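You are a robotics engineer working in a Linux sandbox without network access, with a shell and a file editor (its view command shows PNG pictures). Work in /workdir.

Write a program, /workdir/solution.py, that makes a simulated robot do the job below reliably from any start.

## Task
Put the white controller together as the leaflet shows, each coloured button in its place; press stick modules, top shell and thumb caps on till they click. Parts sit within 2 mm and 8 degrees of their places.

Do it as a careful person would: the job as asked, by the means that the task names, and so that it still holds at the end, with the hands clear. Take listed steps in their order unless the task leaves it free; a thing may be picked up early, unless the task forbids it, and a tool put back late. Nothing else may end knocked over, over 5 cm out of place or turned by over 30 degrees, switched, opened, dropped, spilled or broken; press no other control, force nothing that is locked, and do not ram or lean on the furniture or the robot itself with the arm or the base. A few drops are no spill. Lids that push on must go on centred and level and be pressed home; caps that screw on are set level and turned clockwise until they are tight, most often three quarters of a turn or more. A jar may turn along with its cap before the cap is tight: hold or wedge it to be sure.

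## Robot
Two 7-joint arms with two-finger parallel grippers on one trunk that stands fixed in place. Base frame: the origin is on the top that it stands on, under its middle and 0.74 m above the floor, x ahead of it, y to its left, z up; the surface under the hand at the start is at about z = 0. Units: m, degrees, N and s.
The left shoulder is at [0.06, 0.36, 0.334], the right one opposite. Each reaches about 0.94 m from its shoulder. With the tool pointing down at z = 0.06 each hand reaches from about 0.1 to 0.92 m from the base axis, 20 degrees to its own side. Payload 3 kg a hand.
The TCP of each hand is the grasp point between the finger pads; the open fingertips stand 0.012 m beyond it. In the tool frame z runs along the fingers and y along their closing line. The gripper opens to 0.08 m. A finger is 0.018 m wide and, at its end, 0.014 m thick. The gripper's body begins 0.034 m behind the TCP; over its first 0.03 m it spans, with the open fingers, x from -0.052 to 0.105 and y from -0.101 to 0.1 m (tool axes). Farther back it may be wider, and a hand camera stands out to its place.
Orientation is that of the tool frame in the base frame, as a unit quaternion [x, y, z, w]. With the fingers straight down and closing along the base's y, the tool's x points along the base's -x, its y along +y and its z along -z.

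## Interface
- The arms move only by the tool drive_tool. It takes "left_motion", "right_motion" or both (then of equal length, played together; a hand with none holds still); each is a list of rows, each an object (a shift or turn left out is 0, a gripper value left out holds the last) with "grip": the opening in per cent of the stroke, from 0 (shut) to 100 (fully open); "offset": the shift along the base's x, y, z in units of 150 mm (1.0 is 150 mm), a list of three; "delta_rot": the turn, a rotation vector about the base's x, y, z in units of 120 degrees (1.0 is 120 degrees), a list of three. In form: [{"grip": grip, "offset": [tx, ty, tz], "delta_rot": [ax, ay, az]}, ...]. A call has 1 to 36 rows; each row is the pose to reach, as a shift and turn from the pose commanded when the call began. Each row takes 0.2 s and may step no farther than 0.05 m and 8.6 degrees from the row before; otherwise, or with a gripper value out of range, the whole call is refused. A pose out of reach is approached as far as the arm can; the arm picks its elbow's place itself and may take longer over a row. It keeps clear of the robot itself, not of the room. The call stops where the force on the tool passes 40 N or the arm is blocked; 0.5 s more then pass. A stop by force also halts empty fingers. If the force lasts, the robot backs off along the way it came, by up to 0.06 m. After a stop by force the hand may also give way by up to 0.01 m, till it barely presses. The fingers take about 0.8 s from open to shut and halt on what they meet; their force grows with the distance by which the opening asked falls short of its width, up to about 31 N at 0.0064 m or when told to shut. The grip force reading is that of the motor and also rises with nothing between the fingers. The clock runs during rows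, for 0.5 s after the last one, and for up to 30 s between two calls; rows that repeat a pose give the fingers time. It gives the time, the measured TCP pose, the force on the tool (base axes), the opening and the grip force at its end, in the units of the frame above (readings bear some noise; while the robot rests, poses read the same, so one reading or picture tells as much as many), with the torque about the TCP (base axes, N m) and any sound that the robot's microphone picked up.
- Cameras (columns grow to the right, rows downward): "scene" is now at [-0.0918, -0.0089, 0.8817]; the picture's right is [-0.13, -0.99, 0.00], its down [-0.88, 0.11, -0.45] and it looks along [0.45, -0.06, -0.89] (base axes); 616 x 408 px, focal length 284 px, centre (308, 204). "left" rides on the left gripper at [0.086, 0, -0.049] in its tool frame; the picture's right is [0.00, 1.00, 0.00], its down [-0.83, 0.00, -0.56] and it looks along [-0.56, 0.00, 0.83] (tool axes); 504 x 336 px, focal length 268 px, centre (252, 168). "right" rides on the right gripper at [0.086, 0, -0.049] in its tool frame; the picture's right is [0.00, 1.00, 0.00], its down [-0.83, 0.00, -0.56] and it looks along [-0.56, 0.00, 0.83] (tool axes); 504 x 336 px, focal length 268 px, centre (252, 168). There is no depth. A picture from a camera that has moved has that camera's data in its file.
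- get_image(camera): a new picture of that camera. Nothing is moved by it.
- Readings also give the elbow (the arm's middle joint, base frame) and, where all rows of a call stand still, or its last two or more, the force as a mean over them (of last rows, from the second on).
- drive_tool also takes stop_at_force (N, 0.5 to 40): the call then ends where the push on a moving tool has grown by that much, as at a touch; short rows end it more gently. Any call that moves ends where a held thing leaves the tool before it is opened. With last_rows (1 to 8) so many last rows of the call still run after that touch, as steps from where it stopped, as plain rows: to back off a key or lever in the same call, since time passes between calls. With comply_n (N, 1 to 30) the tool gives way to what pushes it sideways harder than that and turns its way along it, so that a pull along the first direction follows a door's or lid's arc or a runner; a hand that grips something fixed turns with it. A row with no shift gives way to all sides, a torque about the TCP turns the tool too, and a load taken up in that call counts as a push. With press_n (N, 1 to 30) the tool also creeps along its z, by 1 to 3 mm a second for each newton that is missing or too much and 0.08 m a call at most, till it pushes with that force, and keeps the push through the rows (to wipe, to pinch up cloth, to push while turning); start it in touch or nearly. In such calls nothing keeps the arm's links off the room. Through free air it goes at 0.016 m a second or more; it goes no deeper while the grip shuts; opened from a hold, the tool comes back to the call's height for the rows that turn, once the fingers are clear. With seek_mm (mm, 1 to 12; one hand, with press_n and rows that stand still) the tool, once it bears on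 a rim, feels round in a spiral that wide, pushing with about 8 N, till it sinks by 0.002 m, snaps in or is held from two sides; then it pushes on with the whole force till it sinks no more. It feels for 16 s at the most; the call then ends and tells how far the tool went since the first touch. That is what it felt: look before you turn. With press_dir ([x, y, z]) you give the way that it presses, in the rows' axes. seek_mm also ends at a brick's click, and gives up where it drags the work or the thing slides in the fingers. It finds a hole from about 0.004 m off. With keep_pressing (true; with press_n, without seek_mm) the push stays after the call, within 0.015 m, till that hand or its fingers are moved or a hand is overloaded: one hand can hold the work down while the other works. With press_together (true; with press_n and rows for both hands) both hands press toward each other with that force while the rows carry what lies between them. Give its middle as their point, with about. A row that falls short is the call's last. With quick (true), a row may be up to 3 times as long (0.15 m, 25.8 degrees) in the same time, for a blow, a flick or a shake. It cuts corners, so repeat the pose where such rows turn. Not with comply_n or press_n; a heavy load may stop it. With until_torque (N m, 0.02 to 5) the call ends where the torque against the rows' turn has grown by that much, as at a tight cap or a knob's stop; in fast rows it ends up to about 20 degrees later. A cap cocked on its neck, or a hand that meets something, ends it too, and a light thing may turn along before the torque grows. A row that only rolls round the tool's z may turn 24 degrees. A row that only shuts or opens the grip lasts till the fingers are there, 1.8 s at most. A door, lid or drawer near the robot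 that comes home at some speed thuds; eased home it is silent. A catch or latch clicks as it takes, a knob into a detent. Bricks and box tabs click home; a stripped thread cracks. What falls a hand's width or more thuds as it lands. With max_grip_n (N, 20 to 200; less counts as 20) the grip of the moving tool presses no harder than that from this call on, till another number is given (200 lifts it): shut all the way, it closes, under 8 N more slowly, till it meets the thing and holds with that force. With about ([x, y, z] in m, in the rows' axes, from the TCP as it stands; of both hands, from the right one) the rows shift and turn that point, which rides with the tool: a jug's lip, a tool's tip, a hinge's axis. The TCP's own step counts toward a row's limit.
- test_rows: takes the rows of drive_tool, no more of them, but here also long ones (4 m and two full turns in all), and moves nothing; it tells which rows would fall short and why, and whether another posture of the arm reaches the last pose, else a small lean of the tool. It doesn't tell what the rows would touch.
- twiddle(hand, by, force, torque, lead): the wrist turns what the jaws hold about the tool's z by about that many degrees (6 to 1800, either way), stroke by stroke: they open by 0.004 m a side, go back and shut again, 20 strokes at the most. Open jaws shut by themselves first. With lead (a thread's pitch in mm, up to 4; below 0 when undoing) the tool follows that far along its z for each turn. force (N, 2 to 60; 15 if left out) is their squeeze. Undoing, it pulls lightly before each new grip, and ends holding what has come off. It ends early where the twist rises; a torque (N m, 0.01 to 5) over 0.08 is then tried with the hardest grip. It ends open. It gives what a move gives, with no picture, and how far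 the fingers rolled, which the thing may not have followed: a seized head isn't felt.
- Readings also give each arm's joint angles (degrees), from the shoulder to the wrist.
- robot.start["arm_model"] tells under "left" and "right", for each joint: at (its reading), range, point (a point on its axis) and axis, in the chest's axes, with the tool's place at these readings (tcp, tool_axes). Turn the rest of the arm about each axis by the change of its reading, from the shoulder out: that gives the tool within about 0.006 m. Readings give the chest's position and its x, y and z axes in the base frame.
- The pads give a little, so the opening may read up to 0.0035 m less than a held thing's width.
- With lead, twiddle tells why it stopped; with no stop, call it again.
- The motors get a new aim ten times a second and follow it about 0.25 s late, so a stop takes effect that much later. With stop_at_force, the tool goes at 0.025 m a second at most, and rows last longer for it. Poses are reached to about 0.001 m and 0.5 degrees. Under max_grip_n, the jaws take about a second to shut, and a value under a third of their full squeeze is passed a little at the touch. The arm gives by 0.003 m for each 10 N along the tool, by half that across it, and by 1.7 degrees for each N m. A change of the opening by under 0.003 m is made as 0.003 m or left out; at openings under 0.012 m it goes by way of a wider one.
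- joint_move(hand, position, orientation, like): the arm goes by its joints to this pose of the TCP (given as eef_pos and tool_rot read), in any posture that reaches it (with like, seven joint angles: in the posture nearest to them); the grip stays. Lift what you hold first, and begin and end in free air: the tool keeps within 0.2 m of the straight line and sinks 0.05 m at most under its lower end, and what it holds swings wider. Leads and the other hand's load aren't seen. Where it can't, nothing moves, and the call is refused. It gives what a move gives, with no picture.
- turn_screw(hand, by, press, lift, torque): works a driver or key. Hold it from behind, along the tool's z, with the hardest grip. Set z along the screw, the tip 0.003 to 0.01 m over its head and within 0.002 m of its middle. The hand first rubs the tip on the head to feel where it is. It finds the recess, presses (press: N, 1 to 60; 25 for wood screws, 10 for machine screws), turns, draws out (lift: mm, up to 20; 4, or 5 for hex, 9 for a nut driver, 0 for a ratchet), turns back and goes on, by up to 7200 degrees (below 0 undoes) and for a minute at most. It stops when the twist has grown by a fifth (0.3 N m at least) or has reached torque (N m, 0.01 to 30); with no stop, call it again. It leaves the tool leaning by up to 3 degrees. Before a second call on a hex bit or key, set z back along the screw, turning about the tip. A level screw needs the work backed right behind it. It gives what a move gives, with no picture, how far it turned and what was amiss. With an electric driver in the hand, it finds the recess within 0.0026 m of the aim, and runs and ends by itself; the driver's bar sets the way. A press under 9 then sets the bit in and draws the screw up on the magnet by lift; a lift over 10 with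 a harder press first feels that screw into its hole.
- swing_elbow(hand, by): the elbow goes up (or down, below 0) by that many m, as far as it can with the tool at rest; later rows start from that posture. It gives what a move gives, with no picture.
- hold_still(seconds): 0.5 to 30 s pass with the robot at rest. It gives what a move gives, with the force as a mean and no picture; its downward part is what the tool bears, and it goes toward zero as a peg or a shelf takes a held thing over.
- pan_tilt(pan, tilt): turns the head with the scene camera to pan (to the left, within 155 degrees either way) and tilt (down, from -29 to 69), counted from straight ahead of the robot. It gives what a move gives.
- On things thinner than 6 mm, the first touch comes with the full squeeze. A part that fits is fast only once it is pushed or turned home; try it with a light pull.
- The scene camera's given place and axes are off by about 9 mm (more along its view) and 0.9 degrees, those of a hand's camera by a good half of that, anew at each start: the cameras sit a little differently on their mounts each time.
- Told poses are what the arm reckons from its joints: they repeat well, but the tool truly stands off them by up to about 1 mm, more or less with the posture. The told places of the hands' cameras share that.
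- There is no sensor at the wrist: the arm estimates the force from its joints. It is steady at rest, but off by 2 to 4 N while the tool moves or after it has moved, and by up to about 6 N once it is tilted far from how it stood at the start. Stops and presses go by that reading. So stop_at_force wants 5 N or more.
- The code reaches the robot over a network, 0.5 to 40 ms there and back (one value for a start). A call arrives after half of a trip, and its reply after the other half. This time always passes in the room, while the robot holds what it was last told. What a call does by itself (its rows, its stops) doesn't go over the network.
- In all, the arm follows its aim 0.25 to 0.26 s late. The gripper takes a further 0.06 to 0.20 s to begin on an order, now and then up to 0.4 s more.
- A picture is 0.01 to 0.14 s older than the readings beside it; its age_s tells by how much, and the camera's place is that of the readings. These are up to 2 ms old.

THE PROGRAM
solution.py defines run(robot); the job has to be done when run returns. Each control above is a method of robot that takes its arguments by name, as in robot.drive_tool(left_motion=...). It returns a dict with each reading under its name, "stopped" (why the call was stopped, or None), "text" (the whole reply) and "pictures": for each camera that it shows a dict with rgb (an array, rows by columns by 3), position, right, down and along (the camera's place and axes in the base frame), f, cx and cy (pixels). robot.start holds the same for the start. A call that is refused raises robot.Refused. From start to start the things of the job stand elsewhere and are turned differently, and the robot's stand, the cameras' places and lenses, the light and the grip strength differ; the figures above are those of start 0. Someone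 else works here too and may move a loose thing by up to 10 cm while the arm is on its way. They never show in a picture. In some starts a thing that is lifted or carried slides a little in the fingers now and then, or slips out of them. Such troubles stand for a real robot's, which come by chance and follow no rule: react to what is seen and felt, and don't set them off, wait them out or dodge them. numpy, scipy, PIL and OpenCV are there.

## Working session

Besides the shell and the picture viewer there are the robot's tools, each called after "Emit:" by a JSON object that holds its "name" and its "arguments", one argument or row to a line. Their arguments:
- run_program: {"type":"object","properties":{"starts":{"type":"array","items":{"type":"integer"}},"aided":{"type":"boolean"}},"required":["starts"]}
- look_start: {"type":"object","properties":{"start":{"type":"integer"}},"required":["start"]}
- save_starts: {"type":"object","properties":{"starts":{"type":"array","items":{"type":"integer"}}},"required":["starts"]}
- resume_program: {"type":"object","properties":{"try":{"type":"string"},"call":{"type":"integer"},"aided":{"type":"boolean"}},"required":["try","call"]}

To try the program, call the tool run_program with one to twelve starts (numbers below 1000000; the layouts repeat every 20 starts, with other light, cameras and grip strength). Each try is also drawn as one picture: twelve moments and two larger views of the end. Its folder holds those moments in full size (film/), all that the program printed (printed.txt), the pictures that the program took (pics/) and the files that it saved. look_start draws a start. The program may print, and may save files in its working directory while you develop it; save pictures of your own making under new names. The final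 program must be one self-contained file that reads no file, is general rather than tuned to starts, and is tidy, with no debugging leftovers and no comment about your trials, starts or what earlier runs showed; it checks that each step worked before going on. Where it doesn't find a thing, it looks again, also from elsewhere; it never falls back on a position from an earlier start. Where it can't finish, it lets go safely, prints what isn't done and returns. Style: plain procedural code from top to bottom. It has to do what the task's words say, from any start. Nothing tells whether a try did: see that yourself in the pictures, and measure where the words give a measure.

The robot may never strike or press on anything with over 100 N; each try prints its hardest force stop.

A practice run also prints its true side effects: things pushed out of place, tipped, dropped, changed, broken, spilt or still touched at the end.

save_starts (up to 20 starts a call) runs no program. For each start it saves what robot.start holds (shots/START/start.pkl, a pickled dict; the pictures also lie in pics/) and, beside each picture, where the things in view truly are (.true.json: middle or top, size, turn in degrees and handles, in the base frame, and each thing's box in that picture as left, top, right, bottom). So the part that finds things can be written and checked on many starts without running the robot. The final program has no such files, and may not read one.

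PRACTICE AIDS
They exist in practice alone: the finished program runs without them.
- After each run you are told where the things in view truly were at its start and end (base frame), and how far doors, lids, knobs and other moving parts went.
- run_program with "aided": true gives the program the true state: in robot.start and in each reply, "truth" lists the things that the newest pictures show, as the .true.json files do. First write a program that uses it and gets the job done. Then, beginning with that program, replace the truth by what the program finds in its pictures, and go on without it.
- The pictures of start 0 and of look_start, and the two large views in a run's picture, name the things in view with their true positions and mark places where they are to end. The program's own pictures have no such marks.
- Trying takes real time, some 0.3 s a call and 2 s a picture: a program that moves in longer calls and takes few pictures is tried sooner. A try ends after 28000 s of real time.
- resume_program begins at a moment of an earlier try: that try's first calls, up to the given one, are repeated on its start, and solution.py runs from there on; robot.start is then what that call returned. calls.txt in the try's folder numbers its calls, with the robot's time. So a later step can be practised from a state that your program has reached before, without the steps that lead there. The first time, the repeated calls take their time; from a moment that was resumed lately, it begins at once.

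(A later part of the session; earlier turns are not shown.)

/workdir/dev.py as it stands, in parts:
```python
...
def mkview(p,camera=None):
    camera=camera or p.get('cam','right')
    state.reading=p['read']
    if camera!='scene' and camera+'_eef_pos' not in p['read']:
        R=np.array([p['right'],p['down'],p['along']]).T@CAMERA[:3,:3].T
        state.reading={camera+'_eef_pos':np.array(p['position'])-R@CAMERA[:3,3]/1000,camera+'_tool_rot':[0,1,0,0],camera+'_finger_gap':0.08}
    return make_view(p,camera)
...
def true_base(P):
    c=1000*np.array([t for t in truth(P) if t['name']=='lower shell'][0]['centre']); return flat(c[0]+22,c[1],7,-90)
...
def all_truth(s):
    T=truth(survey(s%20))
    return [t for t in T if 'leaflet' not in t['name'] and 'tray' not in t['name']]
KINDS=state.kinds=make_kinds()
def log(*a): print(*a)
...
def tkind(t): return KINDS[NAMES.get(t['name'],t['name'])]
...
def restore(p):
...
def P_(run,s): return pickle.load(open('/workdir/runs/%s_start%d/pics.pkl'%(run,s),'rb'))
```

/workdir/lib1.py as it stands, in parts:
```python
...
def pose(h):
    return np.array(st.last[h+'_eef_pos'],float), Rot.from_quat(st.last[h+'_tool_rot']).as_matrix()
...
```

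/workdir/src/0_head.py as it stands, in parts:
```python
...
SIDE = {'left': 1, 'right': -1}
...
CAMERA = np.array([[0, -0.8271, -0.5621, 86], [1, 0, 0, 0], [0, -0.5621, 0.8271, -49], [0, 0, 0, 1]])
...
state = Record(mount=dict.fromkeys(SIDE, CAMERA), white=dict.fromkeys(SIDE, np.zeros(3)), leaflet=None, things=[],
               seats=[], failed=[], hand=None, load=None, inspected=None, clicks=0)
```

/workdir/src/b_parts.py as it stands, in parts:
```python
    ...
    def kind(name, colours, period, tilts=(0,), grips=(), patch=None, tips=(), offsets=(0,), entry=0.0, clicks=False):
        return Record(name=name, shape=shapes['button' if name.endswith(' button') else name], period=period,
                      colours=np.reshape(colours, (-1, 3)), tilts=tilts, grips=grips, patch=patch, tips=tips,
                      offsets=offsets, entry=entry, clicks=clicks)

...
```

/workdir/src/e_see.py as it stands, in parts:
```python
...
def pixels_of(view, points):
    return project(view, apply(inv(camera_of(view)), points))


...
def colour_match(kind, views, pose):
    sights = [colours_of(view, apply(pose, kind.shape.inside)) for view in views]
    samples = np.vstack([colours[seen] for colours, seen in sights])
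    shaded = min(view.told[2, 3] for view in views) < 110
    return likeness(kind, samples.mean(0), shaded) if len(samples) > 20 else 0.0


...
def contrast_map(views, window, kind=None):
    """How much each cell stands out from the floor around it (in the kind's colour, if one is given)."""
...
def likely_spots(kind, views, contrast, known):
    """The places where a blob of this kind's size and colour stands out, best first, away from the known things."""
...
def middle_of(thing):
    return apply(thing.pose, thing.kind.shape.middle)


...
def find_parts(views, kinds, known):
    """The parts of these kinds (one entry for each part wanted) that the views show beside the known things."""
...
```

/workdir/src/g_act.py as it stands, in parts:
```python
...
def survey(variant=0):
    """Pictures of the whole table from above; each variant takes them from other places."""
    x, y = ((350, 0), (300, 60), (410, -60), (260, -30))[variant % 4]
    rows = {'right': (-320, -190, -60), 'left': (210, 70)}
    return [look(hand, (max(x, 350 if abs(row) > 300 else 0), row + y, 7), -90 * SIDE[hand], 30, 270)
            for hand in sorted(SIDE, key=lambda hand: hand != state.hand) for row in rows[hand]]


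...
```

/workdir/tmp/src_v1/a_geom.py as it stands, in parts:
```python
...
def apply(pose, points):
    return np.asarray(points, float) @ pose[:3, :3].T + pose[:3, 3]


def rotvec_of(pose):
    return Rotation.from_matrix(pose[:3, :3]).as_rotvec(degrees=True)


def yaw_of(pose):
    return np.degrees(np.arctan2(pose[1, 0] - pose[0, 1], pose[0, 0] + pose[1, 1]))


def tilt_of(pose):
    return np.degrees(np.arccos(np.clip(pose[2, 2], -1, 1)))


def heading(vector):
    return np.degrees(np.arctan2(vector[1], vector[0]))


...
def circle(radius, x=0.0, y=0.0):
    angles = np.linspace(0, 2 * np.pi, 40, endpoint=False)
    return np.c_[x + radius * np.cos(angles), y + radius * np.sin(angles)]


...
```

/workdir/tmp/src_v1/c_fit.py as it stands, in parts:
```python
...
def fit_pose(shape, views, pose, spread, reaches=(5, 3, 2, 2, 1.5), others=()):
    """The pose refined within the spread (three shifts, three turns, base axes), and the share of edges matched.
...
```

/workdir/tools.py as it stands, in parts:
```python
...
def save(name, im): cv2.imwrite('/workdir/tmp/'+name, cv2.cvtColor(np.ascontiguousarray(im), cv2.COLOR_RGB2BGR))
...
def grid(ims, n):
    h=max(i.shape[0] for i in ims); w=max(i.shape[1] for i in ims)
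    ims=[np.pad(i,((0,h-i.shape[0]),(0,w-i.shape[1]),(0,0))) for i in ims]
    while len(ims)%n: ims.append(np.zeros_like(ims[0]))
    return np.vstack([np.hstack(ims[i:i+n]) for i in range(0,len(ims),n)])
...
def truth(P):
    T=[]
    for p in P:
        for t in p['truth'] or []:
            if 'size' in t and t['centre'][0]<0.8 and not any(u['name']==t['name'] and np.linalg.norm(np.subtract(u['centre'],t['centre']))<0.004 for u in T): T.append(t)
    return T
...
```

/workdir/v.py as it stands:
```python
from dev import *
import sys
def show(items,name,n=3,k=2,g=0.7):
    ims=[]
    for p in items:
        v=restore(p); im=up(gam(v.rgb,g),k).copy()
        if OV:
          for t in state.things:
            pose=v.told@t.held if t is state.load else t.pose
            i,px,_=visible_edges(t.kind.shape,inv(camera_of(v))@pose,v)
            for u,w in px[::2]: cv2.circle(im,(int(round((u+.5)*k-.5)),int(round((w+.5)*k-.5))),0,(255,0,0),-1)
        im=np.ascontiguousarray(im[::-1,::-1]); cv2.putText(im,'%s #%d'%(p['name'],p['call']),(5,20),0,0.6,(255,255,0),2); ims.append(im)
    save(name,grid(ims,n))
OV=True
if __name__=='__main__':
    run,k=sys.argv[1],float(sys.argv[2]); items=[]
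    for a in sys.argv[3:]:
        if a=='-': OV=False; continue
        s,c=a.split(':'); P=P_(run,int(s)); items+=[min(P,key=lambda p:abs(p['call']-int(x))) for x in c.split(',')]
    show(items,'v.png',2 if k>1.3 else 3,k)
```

```bash
cd /workdir && python - <<'EOF'
from dev import *
P=P_('019',3)
print([(p['call'],p['name']) for p in P if p['name']=='survey'])
EOF
grep -E "STEP|touch" runs/019_start3/log.txt | head -26 | cut -c1-100; python v.py 019 1.25 - 3:5,7,266,268,270,333
```

```text
[(5, 'survey'), (7, 'survey'), (9, 'survey'), (12, 'survey'), (14, 'survey'), (265, 'survey'), (267, 'survey'), (269, 'survey'), (272, 'survey'), (274, 'survey'), (330, 'survey'), (332, 'survey'), (334, 'survey'), (337, 'survey'), (339, 'survey'), (349, 'survey'), (351, 'survey'), (355, 'survey'), (357, 'survey'), (359, 'survey'), (454, 'survey'), (456, 'survey'), (458, 'survey'), (462, 'survey'), (464, 'survey'), (466, 'survey'), (468, 'survey'), (471, 'survey'), (473, 'survey'), (475, 'survey'), (477, 'survey'), (479, 'survey'), (481, 'survey'), (484, 'survey'), (486, 'survey'), (492, 'survey'), (494, 'survey'), (497, 'survey'), (499, 'survey'), (501, 'survey'), (509, 'survey'), (511, 'survey'), (515, 'survey'), (517, 'survey'), (519, 'survey'), (521, 'survey'), (523, 'survey'), (525, 'survey'), (528, 'survey'), (530, 'survey')]
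STEP battery t=80
      #72 r touch [336.6  28.8  26.4] err [-0.2 -0.2  0.6] F [-0.6, -1.4, 1.5] gap 44.9 [  35   27  
STEP motor t=140
      #94 r touch [291.1  88.1  32.8] err [0.3 0.2 1.3] F [-0.3, 0.4, 1.9] gap 18.7 [ 66  27  -2 135
STEP motor t=169
      #116 r touch [289.5 -29.6  36.6] err [0.9 0.7 4.8] F [2.2, -0.5, 1.7] gap 18.7 [ 51  18   3 15
      #122 r touch [288.  -30.5  38. ] err [-0.2  0.3  6.2] F [0.8, -1.7, -0.2] gap 18.7 [ 50  17   
      #130 r touch [289.8 -29.6  35.9] err [1.7 1.  4.1] F [-0.3, 0.5, -1.5] gap 18.7 [ 51  18   3 1
      #138 r touch [287.  -30.1  37.9] err [-1.   0.3  6.1] F [-1.2, -0.3, 0.4] gap 18.7 [ 51  17   
      #144 r touch [288.4 -29.8  37.8] err [0.4 0.7 6. ] F [-1.4, -0.8, 1.0] gap 18.7 [ 51  17   3 1
      #150 r touch [288.3 -31.   38. ] err [ 0.1 -0.5  6.2] F [0.3, -0.6, 1.4] gap 18.7 [ 50  17   4
      #154 r touch [287.8 -30.5  38.1] err [-0.3  0.2  6.4] F [-0.8, 0.2, 0.5] gap 18.7 [ 51  17   3
      #178 r touch [288.7 -29.8  38.1] err [0.3 0.3 5.8] F [0.2, 0.4, 0.8] gap 18.7 [ 48  17   5 154
      #184 r touch [288.5 -30.2  38.2] err [0.6 0.2 5.9] F [-1.4, -1.0, 0.9] gap 18.7 [ 48  17   5 1
      #188 r touch [288.5 -30.2  38.5] err [ 0.8 -0.   6.2] F [-0.1, 0.4, 0.9] gap 18.7 [ 48  17   6
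      #196 r touch [287.2 -30.   38.6] err [-0.7  0.3  6.3] F [0.3, -0.6, 1.8] gap 18.7 [ 48  17   6
      #200 r touch [287.9 -29.5  38.5] err [-0.   0.7  6.2] F [0.5, -0.3, 1.1] gap 18.7 [ 47  17   6
      #208 r touch [288.3 -30.1  38.2] err [ 0.2 -0.1  6. ] F [0.5, -0.7, 2.8] gap 18.7 [ 47  17   6
      #212 r touch [288.1 -30.4  38.3] err [ 0.2 -0.1  6.1] F [0.4, -0.1, 2.7] gap 18.7 [ 46  17   6
      #241 r touch [287.9 -30.1  38.7] err [-0.2  0.2  6.2] F [0.0, -1.3, 1.7] gap 18.4 [ 45  17   8
      #249 r touch [288.  -30.   38.7] err [0.2 0.6 6.2] F [-0.3, -1.3, 2.7] gap 18.4 [ 44  17   8 1
      #257 r touch [289.3 -29.8  32.8] err [1.5 0.6 0.3] F [3.1, -0.3, -0.8] gap 18.4 [ 46  18   6 1
STEP board t=341
      #294 r touch [338.8  48.5  33.7] err [0.4 0.5 2. ] F [-1.6, -0.2, 0.4] gap 45.2 [ 46  26   8 1
STEP module t=414
      #321 r touch [325.4  43.4  40.5] err [0.5 0.7 0.7] F [-0.9, -0.6, 0.0] gap 15.0 [ 44  24  10 1
```

View /workdir/tmp/v.png

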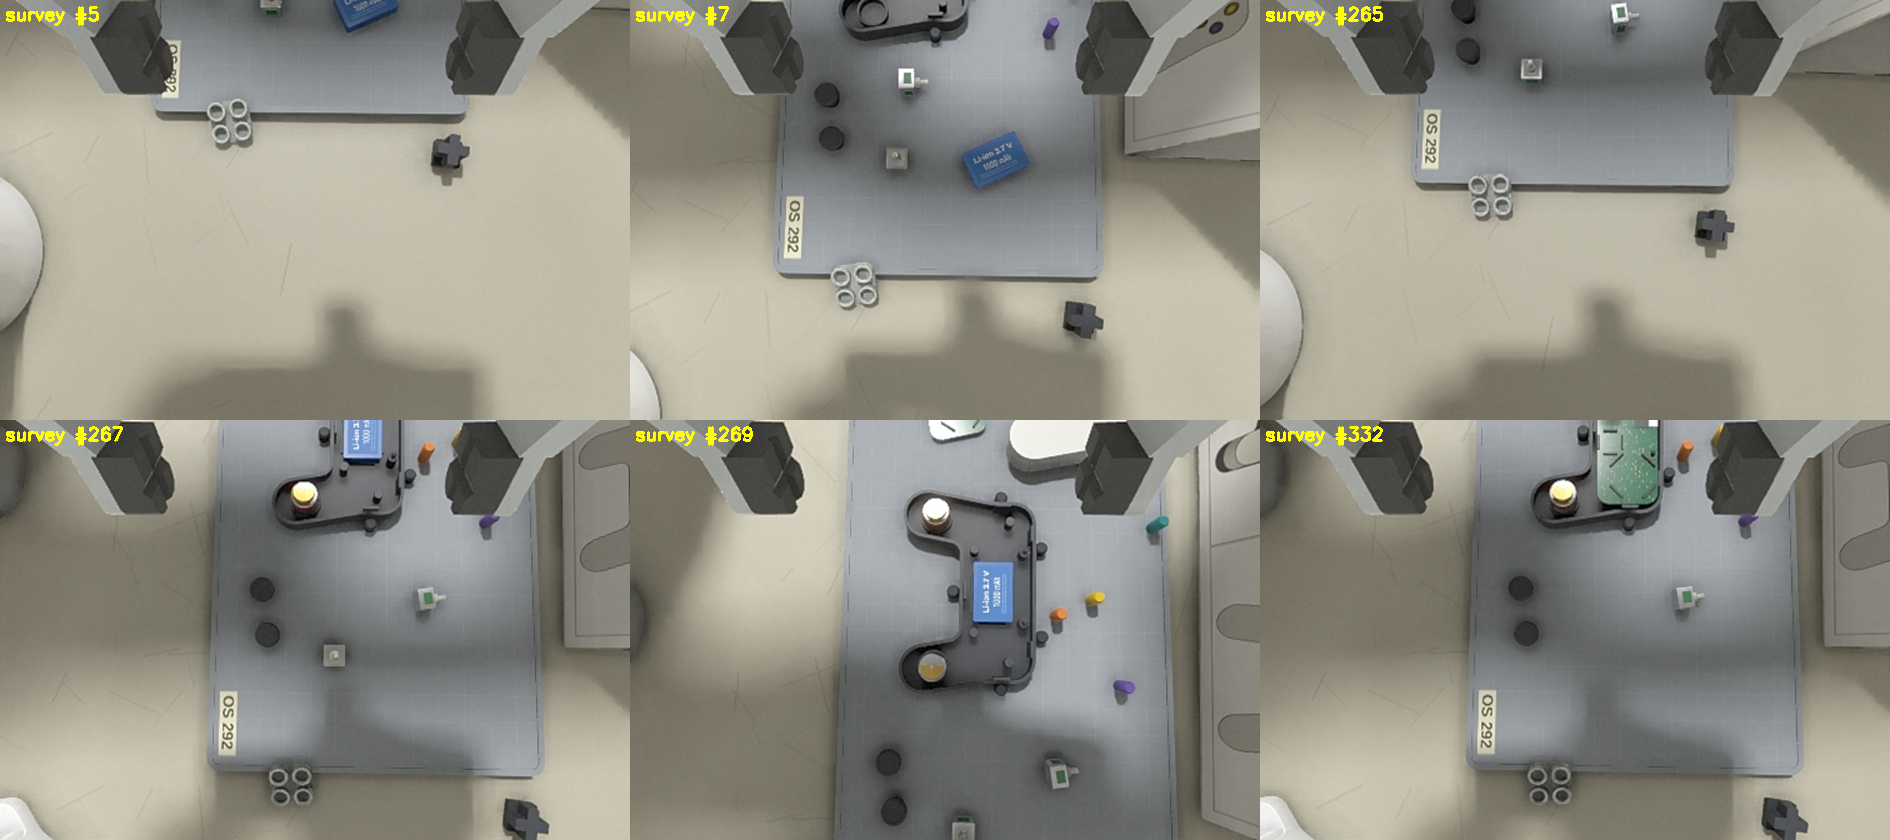

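```bash
cd /workdir && cat > t10.py <<'EOF'
from dev import *
import glob
for s in (0,1,2,3,4,5,6,7,8,10,11,12):
    P=P_('019',s); tb=true_base(survey(s)); print('start',s,[l.strip()[4:] for l in open('runs/019_start%d/log.txt'%s) if l.startswith('cal')])
    last=None; out=[]
    for p in P:
        if p['name'] in ('survey','cal','leaflet'): continue
        b=p['base']
        if last is None or norm(b-last)>0.01:
            d=inv(tb)@b; out.append('%.1f,%.1f,%.1f'%(*(b-tb)[:2,3],yaw_of(d)))
        last=b
    print('   ',' | '.join(out[:16]))
    for h in SIDE: m=inv(CAMERA)@P[-1]['mount'][h]; print('    mount',h,m[:3,3],rotvec_of(m),end='')
    print()
EOF
python t10.py
```

```text
start 0 ['left [338.27  29.92   7.36] -90.13060173312215 0.6728027441878052', 'right [337.84  30.03   6.93] -90.26643529577782 0.6510222851240131']
    -0.2,0.0,-0.3 | -0.2,0.1,-0.3 | -0.4,0.0,-0.2 | -0.5,-0.2,-0.1 | -0.5,-0.1,-0.2 | -0.1,-0.1,-0.1 | 0.1,0.1,-0.2
    mount left [ 2.56  3.   -0.69] [0.09 0.07 0.13]    mount right [ 1.43  2.52 -5.01] [-0.13 -0.28  0.44]
start 1 ['left [337.94 -69.86   7.18] -89.96370842992981 0.6668467879215227', 'right [338.03 -69.79   7.31] -89.70497222257139 0.6623345982586256']
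    0.0,0.2,0.3 | -0.2,0.1,0.0 | -0.4,-0.1,-0.0 | -0.7,-0.0,-0.1 | -0.6,-0.2,-0.1 | -0.3,-0.4,-0.2 | -0.2,-0.4,-0.2 | -0.3,-0.5,-0.1 | -0.2,-0.3,-0.1 | -0.1,-0.3,-0.1 | 0.0,-0.4,-0.1 | -0.2,-0.3,-0.1 | -0.3,-0.5,-0.0 | -0.2,-0.6,0.0 | -0.2,-1.0,-0.1 | 0.5,-1.6,-0.0
    mount left [-4.75  0.39  2.03] [-0.13  0.48 -0.46]    mount right [ 4.5  -0.6  -4.56] [-0.05  0.34 -0.25]
start 2 ['left [338.11  29.83   7.32] -90.4020762959429 0.670814046248789', 'right [338.32  29.68   7.39] -90.41666799470892 0.6473846467143515']
    0.3,-0.3,-0.4 | 0.3,-0.3,-0.4 | 0.1,-0.4,-0.6 | 0.1,-0.4,-0.5 | -0.2,-0.5,-0.6 | 0.7,-0.5,-0.6 | 0.8,-0.5,-0.6 | 0.4,-0.1,-0.5 | 0.5,0.0,-0.6 | 0.2,-0.2,-0.4 | 0.7,-0.3,-0.4 | 1.1,-0.1,-0.3 | 1.1,0.0,-0.2 | 1.0,0.4,-0.1 | 0.8,0.9,-0.5
    mount left [-0.07 -2.34  3.59] [-0.63 -0.27 -0.26]    mount right [ 4.73  0.63 -5.14] [-0.16 -0.49  0.22]
start 3 ['left [337.72  30.01   6.85] -89.58808179159587 0.5376616706941845', 'right [338.81  29.17   6.68] -91.01503287488168 0.6210102005036611']
    0.8,-0.8,-1.0 | 1.1,-1.0,-1.0 | 1.1,-1.3,-1.1 | -0.2,-1.4,-1.3 | -0.3,-1.0,-1.0 | -0.6,-1.7,-0.7 | -0.9,-2.4,-0.9 | -0.8,-2.4,-1.0 | -1.0,-2.0,-0.9 | -0.9,-2.2,-1.0 | -0.7,-2.3,-1.1 | -1.0,-2.3,-0.9 | -0.6,-2.0,-0.9 | -1.1,-2.3,-0.9 | -1.2,-2.1,-1.0 | -1.0,-2.3,-1.0
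    mount left [-6.98  1.28 -3.18] [-0.06  0.52 -0.64]    mount right [-2.1  -0.44  3.77] [-0.22  0.23  0.2 ]
start 4 ['left [338.17  30.08   7.68] -89.95109573079 0.6031755871485095', 'right [338.12  29.82   7.08] -90.46789343658034 0.5525288879010768']
    0.1,-0.2,-0.5 | -0.1,-0.0,-0.5 | -0.1,-0.0,-0.5 | -0.2,-0.4,-0.4 | -0.6,-0.7,-0.3 | 0.4,-0.2,-0.2 | 0.4,-0.5,-0.1 | -0.6,-0.0,-0.0 | -0.6,-0.0,-0.0 | -0.1,0.6,0.4 | 1.2,0.6,0.1 | 1.0,0.0,-0.4 | 0.3,-0.6,-0.4 | 0.0,-0.3,-0.6 | 0.2,-0.9,-0.2 | 0.5,-0.1,0.2
    mount left [2.62 1.35 0.1 ] [-0.44  0.58  0.86]    mount right [ 3.84  3.16 -3.09] [-0.23 -0.16  0.16]
start 5 ['left [338.16  29.86   7.43] -90.26750937652871 0.668809647331289', 'right [338.24  29.68   7.39] -90.11158397325234 0.6026499379013361']
    0.2,-0.3,-0.1 | 0.4,-0.2,-0.1 | -0.1,-0.6,-0.2 | -0.1,-0.6,-0.2 | -0.1,-0.5,-0.1 | -0.0,-0.5,-0.2 | -0.3,-1.0,-0.7 | 0.0,-0.8,-0.7 | 0.2,-0.7,-0.5 | 0.0,-0.7,-0.5 | 0.1,0.2,-0.8 | -0.2,0.6,-0.6 | 0.4,0.8,-0.5 | 0.4,1.1,-0.7 | 0.4,1.4,-1.0
    mount left [ 1.7  -5.    9.16] [-0.55  0.32 -0.47]    mount right [ 6.91  4.93 -4.93] [0.06 0.14 0.67]
start 6 ['left [337.02  29.86   7.03] -88.97476031335495 0.6146258451288291', 'right [338.33  29.23   7.8 ] -90.30704544367374 0.605564014858833']
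    0.3,-0.8,-0.3 | 0.2,-1.0,-0.4 | 0.4,-1.1,-0.3 | 0.4,-0.1,1.2 | 1.0,-0.6,1.2 | 0.7,-0.3,1.2 | -0.2,0.5,2.1 | -1.4,0.4,1.4 | -1.3,0.3,1.6 | -1.8,-0.2,1.6 | -1.7,-0.8,1.0 | -1.3,-1.4,0.1 | -0.7,-1.2,0.6 | -0.6,-0.8,2.0 | -0.5,-0.7,2.5 | -0.8,-0.5,2.2
    mount left [ 2.73 -0.58 -5.13] [ 0.26  0.38 -1.16]    mount right [ 2.92 -0.35  6.83] [-0.11 -0.22  0.51]
start 7 ['left [337.9   30.1    7.04] -89.59309144797852 0.6648738590197262', 'right [338.08  30.14   6.96] -90.36437605782103 0.5076061039461048']
    0.1,0.1,-0.4 | 0.3,-0.0,-0.4 | 0.3,-0.0,-0.3 | -0.3,-0.3,-0.3 | -0.2,-0.4,-0.0 | 0.6,-0.2,-0.1 | 0.4,-0.8,0.8 | 0.3,-0.5,0.8 | 0.7,-0.6,1.0 | -0.0,-0.9,1.2 | -0.3,-0.7,1.2 | -0.3,-0.7,1.2 | -0.2,-0.1,1.2 | 0.1,-0.0,0.8 | -0.6,0.0,1.6 | -0.2,0.7,1.5
    mount left [ 0.57 -0.48  5.33] [-0.15  0.16 -0.48]    mount right [ 0.99 -0.83 -0.58] [-0.09 -0.03  0.26]
start 8 ['left [338.11  29.66   7.36] -89.99294879256637 0.7051711857757599', 'right [337.96  29.76   6.93] -89.84984960444228 0.5847188595727518']
    -0.0,-0.2,0.2 | 0.0,-0.2,0.1 | 0.1,-0.1,0.3 | 0.0,0.4,0.1 | 0.4,0.1,0.1 | 0.1,0.2,0.1 | -0.1,-0.1,0.1 | -0.5,-0.3,-0.2 | -0.2,-0.4,-0.5 | -0.4,-0.2,-0.4 | -0.7,0.2,-0.4 | -0.4,0.5,-0.4 | -0.5,0.6,-0.4 | -0.0,0.8,-0.3 | 0.2,0.9,-0.3 | -0.0,0.7,-0.7
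    mount left [-2.36 -2.01  0.92] [-0.22 -0.18 -0.29]    mount right [-4.09  6.21  6.45] [ 0.28  0.1  -0.48]
start 10 ['left [337.86  29.99   7.19] -90.46234055431621 0.6907973431359283', 'right [338.05  29.88   6.91] -90.13188925620457 0.6189986789953701']
    0.0,-0.1,-0.1 | 0.1,-0.1,-0.1 | -0.2,0.0,-0.1 | -0.2,-0.4,-0.1 | -0.3,-0.3,-0.2 | -0.4,-0.2,-0.3 | -0.3,-0.2,-0.3 | -0.2,-0.3,-0.2 | -0.3,-0.2,-0.3 | -0.2,0.1,-0.3
    mount left [ -0.     3.49 -12.53] [-0.31 -0.38  0.47]    mount right [-1.67 -1.73  6.74] [-0.57 -0.09  0.51]
start 11 ['left [287.75  30.14   7.52] -89.84830407760487 0.6366032065278961', 'right [288.32  29.65   7.14] -90.2945815193446 0.6655796203494185']
    0.3,-0.4,-0.3 | 0.3,-0.4,-0.3 | 0.2,-0.7,-0.6 | -0.5,-0.2,-0.0 | -0.5,0.0,0.1 | -0.9,0.3,0.1 | -0.9,1.0,-0.3 | -0.0,0.2,-0.7 | 0.2,0.2,-0.5 | -0.0,-0.0,-0.5 | -0.1,0.4,-0.6 | -0.8,1.2,-0.3 | -0.8,1.0,-0.2 | -0.8,0.8,-0.3 | -0.7,1.7,-0.3
    mount left [  0.84   0.2  -10.04] [ 0.07  0.71 -0.3 ]    mount right [-6.74  1.61  6.36] [ 0.06 -0.08  0.14]
start 12 ['left [338.01 -20.1    7.3 ] -89.82759459535869 0.5714060369224282', 'right [338.3  -19.76   7.06] -90.0847155095505 0.59269642113213']
    0.3,0.2,-0.1 | 0.2,0.3,-0.1 | 0.1,0.7,-0.1 | 0.1,0.6,-0.1 | 0.3,0.2,0.0 | 0.5,0.6,-0.0 | 0.5,0.2,0.2 | 0.3,0.2,0.2 | 0.3,0.1,0.2 | 0.5,0.4,0.2 | 1.3,0.7,-0.4 | 0.6,0.6,0.0 | 0.4,0.8,0.0 | 0.7,0.8,0.0 | 0.1,1.6,-0.4 | 0.1,1.3,-0.4
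    mount left [-3.68  5.91  0.2 ] [-0.13 -0.18 -0.2 ]    mount right [ 2.71 -1.67  9.34] [ 0.26  0.08 -0.43]
```

```bash
cd /workdir
cat t1.py; echo ------; cat t3.py; echo -----; cat t4.py; sed -n 1,40p tools.py
```

```text
from dev import *
import sys, itertools
for s in map(int,sys.argv[1:]) if sys.argv[1:] else STARTS:
    P,V=prepared(s); t0=time.time()
    state.leaflet,m=find_leaflet([mkview(p) for p in P if p['name']=='leaflet'])
    known=[Record(kind=KINDS['lower shell'],pose=state.base)]
    T=all_truth(s); found=find_parts(V,ALL,known)
    rest=sorted([c for c in state.candidates if not any(overlap(c,f) for f in found)],key=lambda c:-c.score)[:3]
    print(s,'%.0f s'%(time.time()-t0),len(state.candidates),judge(found,T),'| spare',[(c.kind.name,round(float(c.score),2),*middle_of(c)[:2].round().astype(int).tolist()) for c in rest],flush=True)
------
from dev import *
import sys, dev
dev.log=lambda *a:None
for s in map(int,sys.argv[1:]):
    P,V=prepared(s); L=[mkview(p) for p in P if p['name'] in('leaflet','dots')]
    state.leaflet,m=find_leaflet(L[:2]); b=read_buttons(L); print(s,[k.name for k in b]); state.seats=make_seats(b)
    state.things=[Record(kind=KINDS['lower shell'],pose=state.base,seated=True)]
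    find_loose_parts(V)
    state.hand='right'; state.aim={h:tool_at((400,0,100),45) for h in SIDE}
    for seat in state.seats:
        thing=[t for t in state.things if t.kind is seat.kind and not t.seated][0]; out='  %-13s %s t%.0f'%(seat.kind.name,middle_of(thing)[:2].round(),tilt_of(thing.pose))
        for k in range(4):
            t0=time.time(); plan=plan_insertion(thing,seat) or plan_move(thing)
            if not plan: out+=' NO PLAN'; break
            n=tool_numbers(plan.hand,plan.tool); state.hand=plan.hand
            out+=' | %s yaw %.0f lean %.0f room %.1f'%(plan.hand[0],n[6],n[4],room(plan.tool,hand_blocks(plan.gap),obstacles(thing)))
            if plan.turn is not None:
                T=seat_pose(seat)@plan.turn@inv(plan.held); out+=' -> yaw %.0f room %.1f held %s %.0fs'%(tool_numbers(plan.hand,T)[6],room(T,hand_blocks(plan.width+5),obstacles(thing)),plan.held[:3,3].round(1)[[0,2]],time.time()-t0); state.aim[plan.hand]=T; break
            T=plan_put_down(plan.hand,thing,plan.held,plan.gap,free_spots(thing),obstacles(thing))[1]; n=tool_numbers(plan.hand,T); state.aim[plan.hand]=T
            thing.pose=T@plan.held; out+=' => %s yaw %.0f lean %.0f tilt %.0f fall %.1f %.0fs'%(n[:2].round(),n[6],n[4],tilt_of(thing.pose),righting(thing.kind,plan.held,0)[2],time.time()-t0)
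            if tilt_of(thing.pose)<25: thing.pose=flat(*thing.pose[:2,3],state.base[2,3],yaw_of(thing.pose))
        (print(out,flush=True) if k or not plan or 'v' in sys.argv[0] else None); thing.pose=seat_pose(seat); thing.seated=True; seat.filled=thing
-----
from dev import *
P=P_('018',0); restore(P[-1])
th=[t for t in state.things if t.kind.name=='board'][0]; seat=state.seats[3]
t0=time.time(); p=plan_move(th); print(time.time()-t0, p.hand, tool_numbers(p.hand,p.tool))
c,tool=plan_put_down(p.hand,th,p.held,p.gap,free_spots(th),obstacles(th)); print(c,tool@p.held)
th.pose=flat(*(tool@p.held)[:2,3],7,yaw_of(tool@p.held)); p=plan_insertion(th,seat); print(p.hand,tool_numbers(p.hand,p.tool))
import pickle, cv2, numpy as np, glob, json
def load(run): 
    return pickle.load(open(glob.glob(f'/workdir/runs/{run}*/pics.pkl')[0],'rb'))
def save(name, im): cv2.imwrite('/workdir/tmp/'+name, cv2.cvtColor(np.ascontiguousarray(im), cv2.COLOR_RGB2BGR))
def up(im,k): return cv2.resize(im,None,fx=k,fy=k,interpolation=cv2.INTER_CUBIC)
def grid(ims, n):
    h=max(i.shape[0] for i in ims); w=max(i.shape[1] for i in ims)
    ims=[np.pad(i,((0,h-i.shape[0]),(0,w-i.shape[1]),(0,0))) for i in ims]
    while len(ims)%n: ims.append(np.zeros_like(ims[0]))
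    return np.vstack([np.hstack(ims[i:i+n]) for i in range(0,len(ims),n)])
def survey(s):
    return pickle.load(open(glob.glob(f'/workdir/runs/00[45]_start{s}/pics.pkl')[0],'rb'))
def truth(P):
    T=[]
    for p in P:
        for t in p['truth'] or []:
            if 'size' in t and t['centre'][0]<0.8 and not any(u['name']==t['name'] and np.linalg.norm(np.subtract(u['centre'],t['centre']))<0.004 for u in T): T.append(t)
    return T
from scipy.spatial.transform import Rotation as Rot
def campose(p, cal=None):
    C=np.array(p['position'],float); R=np.array([p['right'],p['down'],p['along']],float).T
    u,_,v=np.linalg.svd(R); R=u@v
    if cal is not None:
        C=C+R@cal[:3]; R=R@Rot.from_rotvec(cal[3:6]).as_matrix()
    return C,R
def proj(p, X, cal=None):
    C,R=campose(p,cal); q=(np.asarray(X)-C)@R
    f=p['f']; xy=q[...,:2]/q[...,2:]
    if cal is not None and len(cal)>6:
        f=f*(1+cal[6]); xy=xy*(1+cal[7]*(xy**2).sum(-1,keepdims=True))
    return xy*f+[p['cx']-.5,p['cy']-.5]
def back(p, uv, z, cal=None):
    C,R=campose(p,cal); uv=np.asarray(uv,float)
    d=np.concatenate([(uv-[p['cx']-.5,p['cy']-.5])/p['f'],np.ones(uv.shape[:-1]+(1,))],-1)@R.T
    return C+d*((z-C[2])/d[...,2])[...,None]
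def ortho(p, c, yaw, z, w, h, res, cal=None, img=None):
    """part frame: u right, v up; yaw = direction of u"""
    a=np.radians(yaw); U=np.array([np.cos(a),np.sin(a),0]); V=np.array([-np.sin(a),np.cos(a),0])
    us=(np.arange(int(round(w/res)))+.5)*res-w/2; vs=h/2-(np.arange(int(round(h/res)))+.5)*res
    X=np.array([c[0],c[1],z])+us[None,:,None]*U+vs[:,None,None]*V
```

```bash
cd /workdir && cat > t11.py <<'EOF'
from dev import *
import sys
P=P_(sys.argv[1],int(sys.argv[2])); a=int(sys.argv[3])
S=[p for p in P if p['name']=='survey' and p['call']>=a][:5]
V=[restore(p) for p in S]
known=[t for t in state.things if t.seated]
t0=time.time()
found=find_parts(V,[s.kind for s in state.seats if not s.filled],known)
for c in state.candidates:
    if c.kind.name in sys.argv[4:]: print(c.kind.name,middle_of(c).round(),'t%.0f'%tilt_of(c.pose),'%.2f'%c.score,'c %.2f'%colour_match(c.kind,V,c.pose), c in found)
print(time.time()-t0)
k=KINDS[sys.argv[4]]; C=contrast_map(V,70)
print([s.round() for s in likely_spots(k,V,C,known)][:12])
save('v.png',np.dstack([np.clip(C*300,0,255).astype(np.uint8)]*3).repeat(2,0).repeat(2,1)[::-1])
EOF
python t11.py 019 3 330 module "button pad"; python t11.py 019 3 265 module
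```

```text
button pad [ 455. -275.   10.] t180 0.22 c 0.59 False
button pad [ 280. -251.    4.] t15 0.48 c 0.73 False
button pad [ 580. -132.    2.] t180 0.17 c 0.47 False
button pad [ 394. -107.   10.] t0 0.17 c 0.67 False
button pad [  61. -278.    2.] t180 0.17 c 0.38 False
button pad [ 95. 401.   2.] t180 0.20 c 0.77 False
button pad [ 117. -350.    2.] t180 0.25 c 0.66 False
button pad [ 231. -197.    4.] t13 0.27 c 0.72 False
button pad [ 577. -208.    2.] t180 0.08 c 0.21 False
button pad [367. 138.  10.] t180 0.23 c 0.97 False
button pad [ 460. -394.    2.] t180 0.12 c 0.22 False
button pad [385.  13.  10.] t180 0.21 c 0.78 False
button pad [365. 260.  10.] t180 0.18 c 0.97 False
button pad [ 372. -338.    2.] t180 0.16 c 0.30 False
button pad [468.  88.   2.] t0 0.11 c 0.49 False
button pad [ 551. -131.    2.] t180 0.22 c 0.56 False
button pad [ 104. -390.    2.] t180 0.27 c 0.66 True
button pad [ 247. -422.    2.] t180 0.08 c 0.23 False
button pad [103. 292.   2.] t180 0.09 c 0.16 False
button pad [ 264. -129.   10.] t180 0.08 c 0.18 False
button pad [199. 159.  10.] t180 0.06 c 0.46 False
button pad [ 350. -185.   10.] t180 0.07 c 0.62 False
button pad [380. 190.  10.] t180 0.11 c 0.71 False
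button pad [ 494. -205.    2.] t180 0.08 c 0.35 False
module [ 388. -106.   15.] t88 0.45 c 0.84 False
module [ 272. -247.   14.] t93 0.48 c 0.91 True
module [ 588. -107.    7.] t100 0.31 c 0.56 False
module [ 545. -126.    7.] t102 0.46 c 0.72 False
module [ 586. -225.   10.] t0 0.06 c 0.29 False
module [359. 133.  16.] t97 0.23 c 0.76 False
module [ 225. -237.    8.] t91 0.31 c 0.97 False
module [ 118. -403.    7.] t91 0.23 c 0.60 False
module [  68. -291.    7.] t89 0.15 c 0.19 False
module [ 373. -333.    7.] t96 0.18 c 0.31 False
module [ 466. -266.    7.] t94 0.22 c 0.50 False
module [391. 185.  15.] t95 0.20 c 0.75 False
module [ 481. -405.    7.] t86 0.09 c 0.29 False
module [ 98. 420.   7.] t91 0.27 c 0.50 False
module [126. 290.   6.] t88 0.15 c 0.44 False
module [389. 237.  16.] t96 0.20 c 0.40 False
module [223. -44.   5.] t100 0.16 c 0.80 False
module [ 235. -190.   15.] t89 0.29 c 0.41 False
module [ 335. -373.    7.] t89 0.16 c 0.31 False
module [427. 131.  15.] t87 0.28 c 0.54 False
module [ 350. -202.   15.] t91 0.08 c 0.64 False
module [ 489. -174.   10.] t0 0.07 c 0.33 False
module [ 123. -358.   10.] t0 0.10 c 0.45 False
module [ 113. -331.    7.] t90 0.07 c 0.30 False
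19.53275775909424
[array([ 385., -110.,   16.]), array([ 281., -257.,    8.]), array([ 589., -116.,    8.]), array([357., 252.,  16.]), array([ 545., -128.,    8.]), array([410., 198.,  16.]), array([365., 126.,  16.]), array([410., 226.,  16.]), array([438., 155.,  16.]), array([429., 255.,  16.]), array([ 584., -224.,    8.]), array([357., 268.,  16.])]
module [ 389. -107.   15.] t84 0.49 c 0.93 False
module [ 272. -246.    7.] t92 0.48 c 0.91 False
module [586. -99.   7.] t88 0.38 c 0.53 False
module [ 314. -150.   18.] t0 0.51 c 0.98 True
module [ 546. -116.    7.] t92 0.58 c 0.72 True
18.681370973587036
[array([ 384., -109.,   16.]), array([ 283., -257.,    8.]), array([ 592., -114.,    8.]), array([358., 251.,  16.]), array([ 313., -144.,   16.]), array([ 544., -129.,    8.]), array([409., 198.,  16.]), array([410., 226.,  16.]), array([363., 125.,  16.]), array([436., 154.,  16.]), array([ 586., -226.,    8.]), array([428., 256.,  16.])]
```

View /workdir/tmp/v.png

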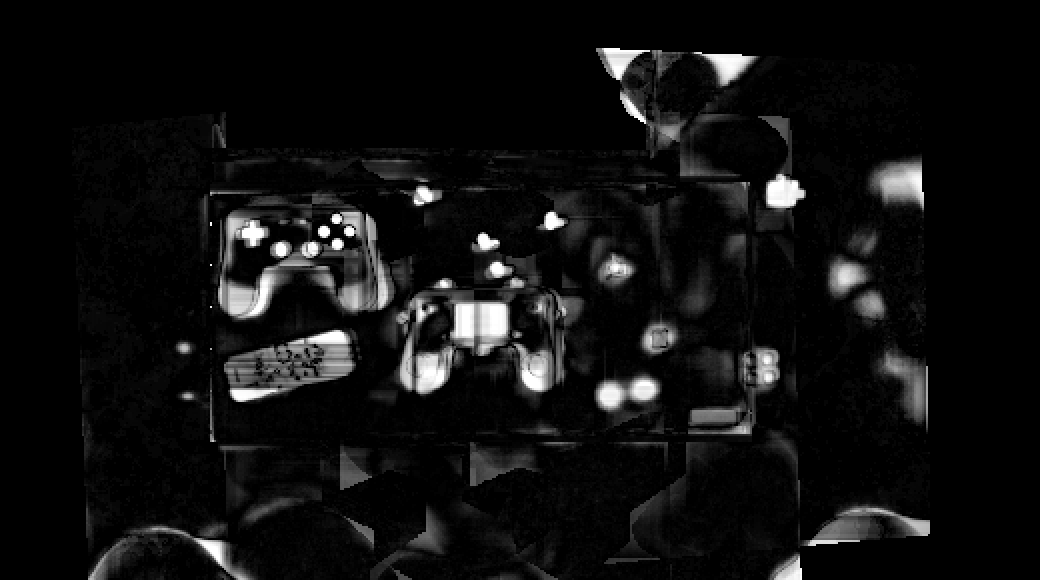

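```bash
cd /workdir && cat > t12.py <<'EOF'
from dev import *
for s in (0,1,2,3,4,5,6,7,8,10,11,12):
    P=P_('019',s); L=P[-1]['leaflet']; t=[t for t in truth(survey(s)) if 'leaflet' in t['name']][0]
    print(s,apply(L,(0,151,0)).round(),'%.1f'%heading(L[:3,0]),t['centre'],t['size'],t.get('turn'),[l.strip()[-30:] for l in open('runs/019_start%d/log.txt'%s) if l.startswith('leaflet')])
P=P_('019',3); ims=[]
for p in [p for p in P if p['name']=='leaflet']+[p for p in P if p['name']=='survey'][5:8]:
    v=restore(P[-1]); state.reading=p['read']; v=mkview(p); im=v.rgb.copy()
    c=pixels_of(v,apply(state.leaflet,[(x,y,0) for x in (-210,210) for y in range(0,303,4)]+[(x,y,0) for y in (0,302) for x in range(-210,211,4)]))
    for u,w in c: cv2.circle(im,(int(u),int(w)),1,(255,0,0),-1)
    ims.append(im[::-1,::-1])
save('v.png',grid(ims,3))
EOF
python t12.py
```

```text
0 [593.  49. 134.] -86.8 [0.614, 0.052, 0.133] [0.42, 0.193, 0.265] None ['.22   1.23] 0.5975714011506466']
1 [593. -97. 134.] -90.6 [0.613, -0.098, 0.133] [0.42, 0.193, 0.265] None ['.73   1.62] 0.6598117965518099']
2 [589.  43. 134.] -90.1 [0.609, 0.046, 0.133] [0.42, 0.193, 0.265] None ['.47   1.56] 0.6458720467424578']
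3 [577.  67. 133.] -91.8 [0.599, 0.066, 0.133] [0.42, 0.193, 0.265] None ['8.85   1.06] 0.532277972989368']
4 [588.  14. 134.] -89.7 [0.608, 0.016, 0.133] [0.42, 0.193, 0.265] None ['3.96   2.12] 0.570358726875478']
5 [598.  34. 134.] -89.8 [0.618, 0.034, 0.133] [0.42, 0.193, 0.265] None ['3.08   1.78] 0.663507520952258']
6 [596. -14. 133.] -89.8 [0.616, -0.014, 0.133] [0.42, 0.193, 0.265] None ['.28   0.64] 0.5430262716597518']
7 [596.  -7. 134.] -87.4 [0.615, -0.006, 0.133] [0.42, 0.193, 0.265] None ['.83   1.27] 0.6375029485728438']
8 [601.  56. 134.] -89.1 [0.621, 0.056, 0.133] [0.42, 0.193, 0.265] None ['.94   1.75] 0.6859647489974721']
10 [600.  36. 133.] -91.2 [0.621, 0.038, 0.133] [0.42, 0.193, 0.265] None ['8.16   1.51] 0.673523561503402']
11 [548.  36. 134.] -89.4 [0.569, 0.035, 0.133] [0.42, 0.193, 0.265] None ['.09   1.31] 0.6211410538768322']
12 [589. -19. 134.] -90.1 [0.61, -0.02, 0.133] [0.42, 0.193, 0.265] None ['.36   1.89] 0.5265227807998528']
```

View /workdir/tmp/v.png

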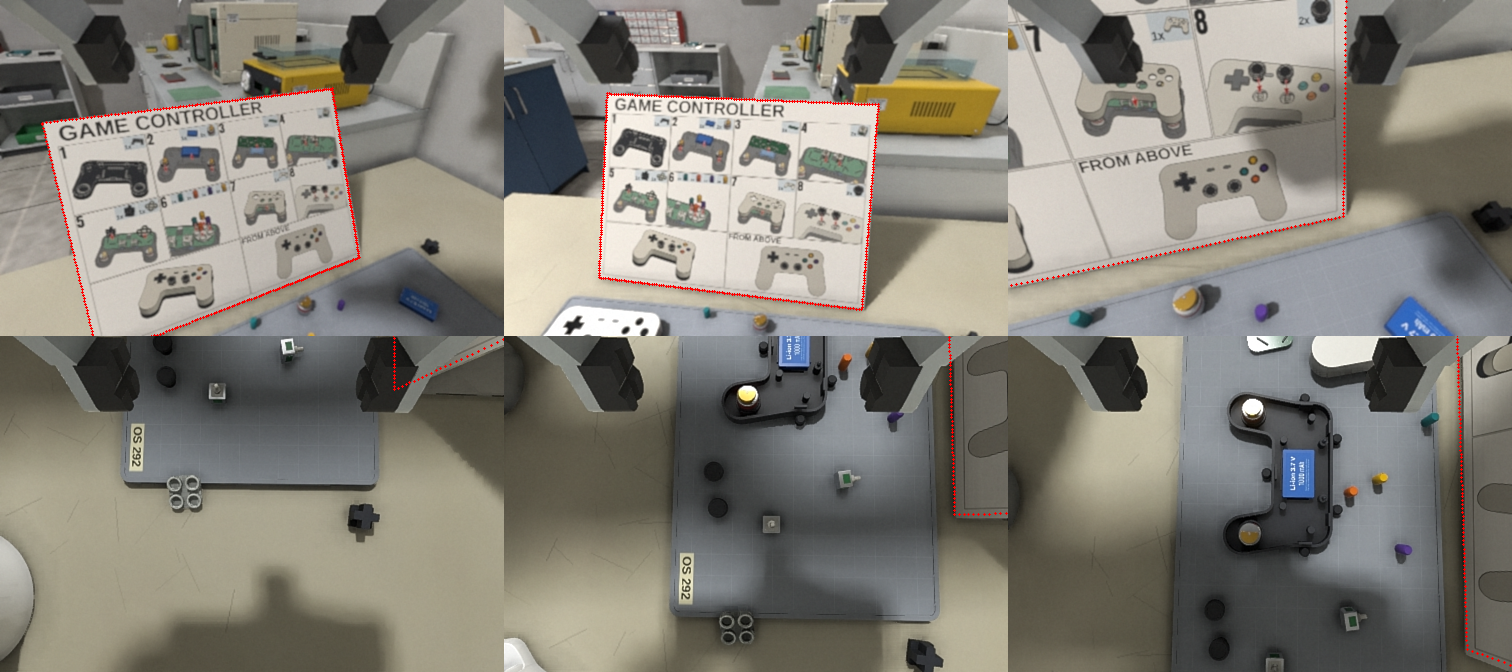

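```bash
cd /workdir && cat > t13.py <<'EOF'
from dev import *
import sys,glob
rows=[]
for s in (0,1,2,3,4,5,6,7,8,10,11,12):
    P=P_('019',s); T=all_truth(s); out=[]
    for k in range(len(P)-2):
        a,b,c=P[k:k+3]
        if a['name']=='pick' and b['name']=='pick' and c['name']=='grasp':
            va=restore(a); vb=restore(b); vc=restore(c); t=state.load; state.load=None
            if tilt_of(t.pose)>5 or t.kind.name in('board','top shell'): continue
            tr=[u for u in T if tkind(u) is t.kind and norm(1000*np.array(u['centre'][:2])-middle_of(t)[:2])<3 and u['tilt']<3]
            if not tr: continue
            true=1000*np.array(tr[0]['centre']); ax=vc.told[:3,:2]; sh=t.kind.shape
            def err(p): return ((apply(p,sh.middle)-true)*[1,1,0])@ax
            p7=t.pose.copy(); p7[2,3]+=7.05-state.base[2,3]
            r=[err(t.pose)]
            for views,start,sz in (([vc],t.pose,0.01),([vc],p7,0.01),([va,vb],p7,0.01),([va,vb],t.pose,2),([va,vb,vc],t.pose,2),([va,vb,vc],t.pose,.01)):
                p,m=fit_pose(sh,views,start,[1,1,sz,.3,.3,1],(3,2,1.5)); r.append(err(p))
                if sz==2 and len(views)==3: dz=(p-p7)[2,3]
            rows.append(np.r_[s,c['cam']=='left',state.base[2,3],dz,np.ravel(r)])
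R=np.array(rows); np.save('tmp/t13.npy',R)
names=['inspect','grasp zbase','grasp z7.05','2v z7.05','2v zfree','3v zfree','3v zbase']
for i,n in enumerate(names): print('%-12s'%n,'mean',R[:,4+2*i:6+2*i].mean(0),'sd',R[:,4+2*i:6+2*i].std(0),'rms',np.sqrt((R[:,4+2*i:6+2*i]**2).mean(0)))
print(len(R))
for s in np.unique(R[:,0]):
    for h in (0,1):
        m=(R[:,0]==s)&(R[:,1]==h)
        if m.sum(): print(int(s),'rl'[h],m.sum(),R[m,2:4].mean(0),R[m,4::2].mean(0))
EOF
python t13.py
```

```text
inspect      mean [-0.16 -0.16] sd [0.67 0.49] rms [0.68 0.51]
grasp zbase  mean [-0.52 -0.17] sd [0.86 0.73] rms [1.   0.75]
grasp z7.05  mean [-0.57 -0.18] sd [0.82 0.71] rms [1.   0.73]
2v z7.05     mean [-0.26 -0.16] sd [0.68 0.49] rms [0.72 0.52]
2v zfree     mean [-0.08 -0.16] sd [0.66 0.48] rms [0.67 0.51]
3v zfree     mean [-0.06 -0.16] sd [0.66 0.49] rms [0.66 0.51]
3v zbase     mean [-0.28 -0.17] sd [0.7  0.49] rms [0.75 0.52]
81
0 r 3 [ 6.93 -0.11] [-0.19 -0.22 -0.07 -0.04 -0.14 -0.13 -0.13]
1 r 2 [7.31 0.47] [-0.17 -0.52 -0.86 -0.39 -0.14 -0.16 -0.32]
1 l 15 [7.31 0.1 ] [-0.64 -0.54 -0.8  -0.67 -0.66 -0.65 -0.52]
2 r 4 [7.39 0.3 ] [ 0.11 -0.07 -0.49 -0.01  0.11  0.14  0.16]
2 l 2 [7.39 0.7 ] [-0.38 -0.81 -0.29 -0.59 -0.31 -0.26 -0.57]
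3 r 5 [6.68 0.39] [ 0.44 -0.    0.    0.42  0.54  0.66  0.15]
4 r 2 [7.08 0.43] [ 0.24 -0.3  -0.33  0.16  0.26  0.35  0.1 ]
4 l 7 [7.08 0.8 ] [-0.1  -1.01 -1.04 -0.34  0.06  0.09 -0.45]
5 r 4 [7.39 0.87] [ 0.03 -0.44 -0.4  -0.26  0.21  0.15 -0.27]
5 l 1 [7.39 1.41] [-0.52 -0.14 -0.48 -0.85 -0.42 -0.33 -0.73]
6 r 1 [7.8  0.75] [ 0.28  0.23 -0.85 -0.05  0.28  0.27  0.26]
6 l 1 [7.8  1.92] [0.35 0.21 0.17 0.28 0.36 0.31 0.27]
7 r 4 [6.96 0.38] [-0.16 -0.55 -0.43 -0.25  0.1   0.03 -0.42]
7 l 1 [6.96 0.61] [-0.11 -1.11 -0.98 -0.1  -0.1  -0.11 -0.11]
8 r 5 [6.93 0.07] [-0.15 -0.4  -0.24 -0.02 -0.08  0.   -0.15]
8 l 7 [6.93 0.4 ] [-0.06 -0.43 -0.62 -0.14  0.04  0.08 -0.26]
10 r 2 [ 6.91 -0.  ] [-0.18 -0.62 -0.39 -0.08 -0.14 -0.11 -0.18]
11 r 1 [ 7.14 -0.48] [0.33 1.1  0.97 0.71 0.31 0.34 1.01]
11 l 3 [7.14 1.34] [-0.39 -1.42 -0.74 -0.88 -0.15 -0.14 -1.12]
12 r 3 [7.06 0.27] [ 0.25 -0.18 -0.2   0.17  0.27  0.3   0.13]
12 l 8 [7.06 0.47] [-0.22 -0.95 -0.97 -0.41 -0.12 -0.14 -0.42]
```

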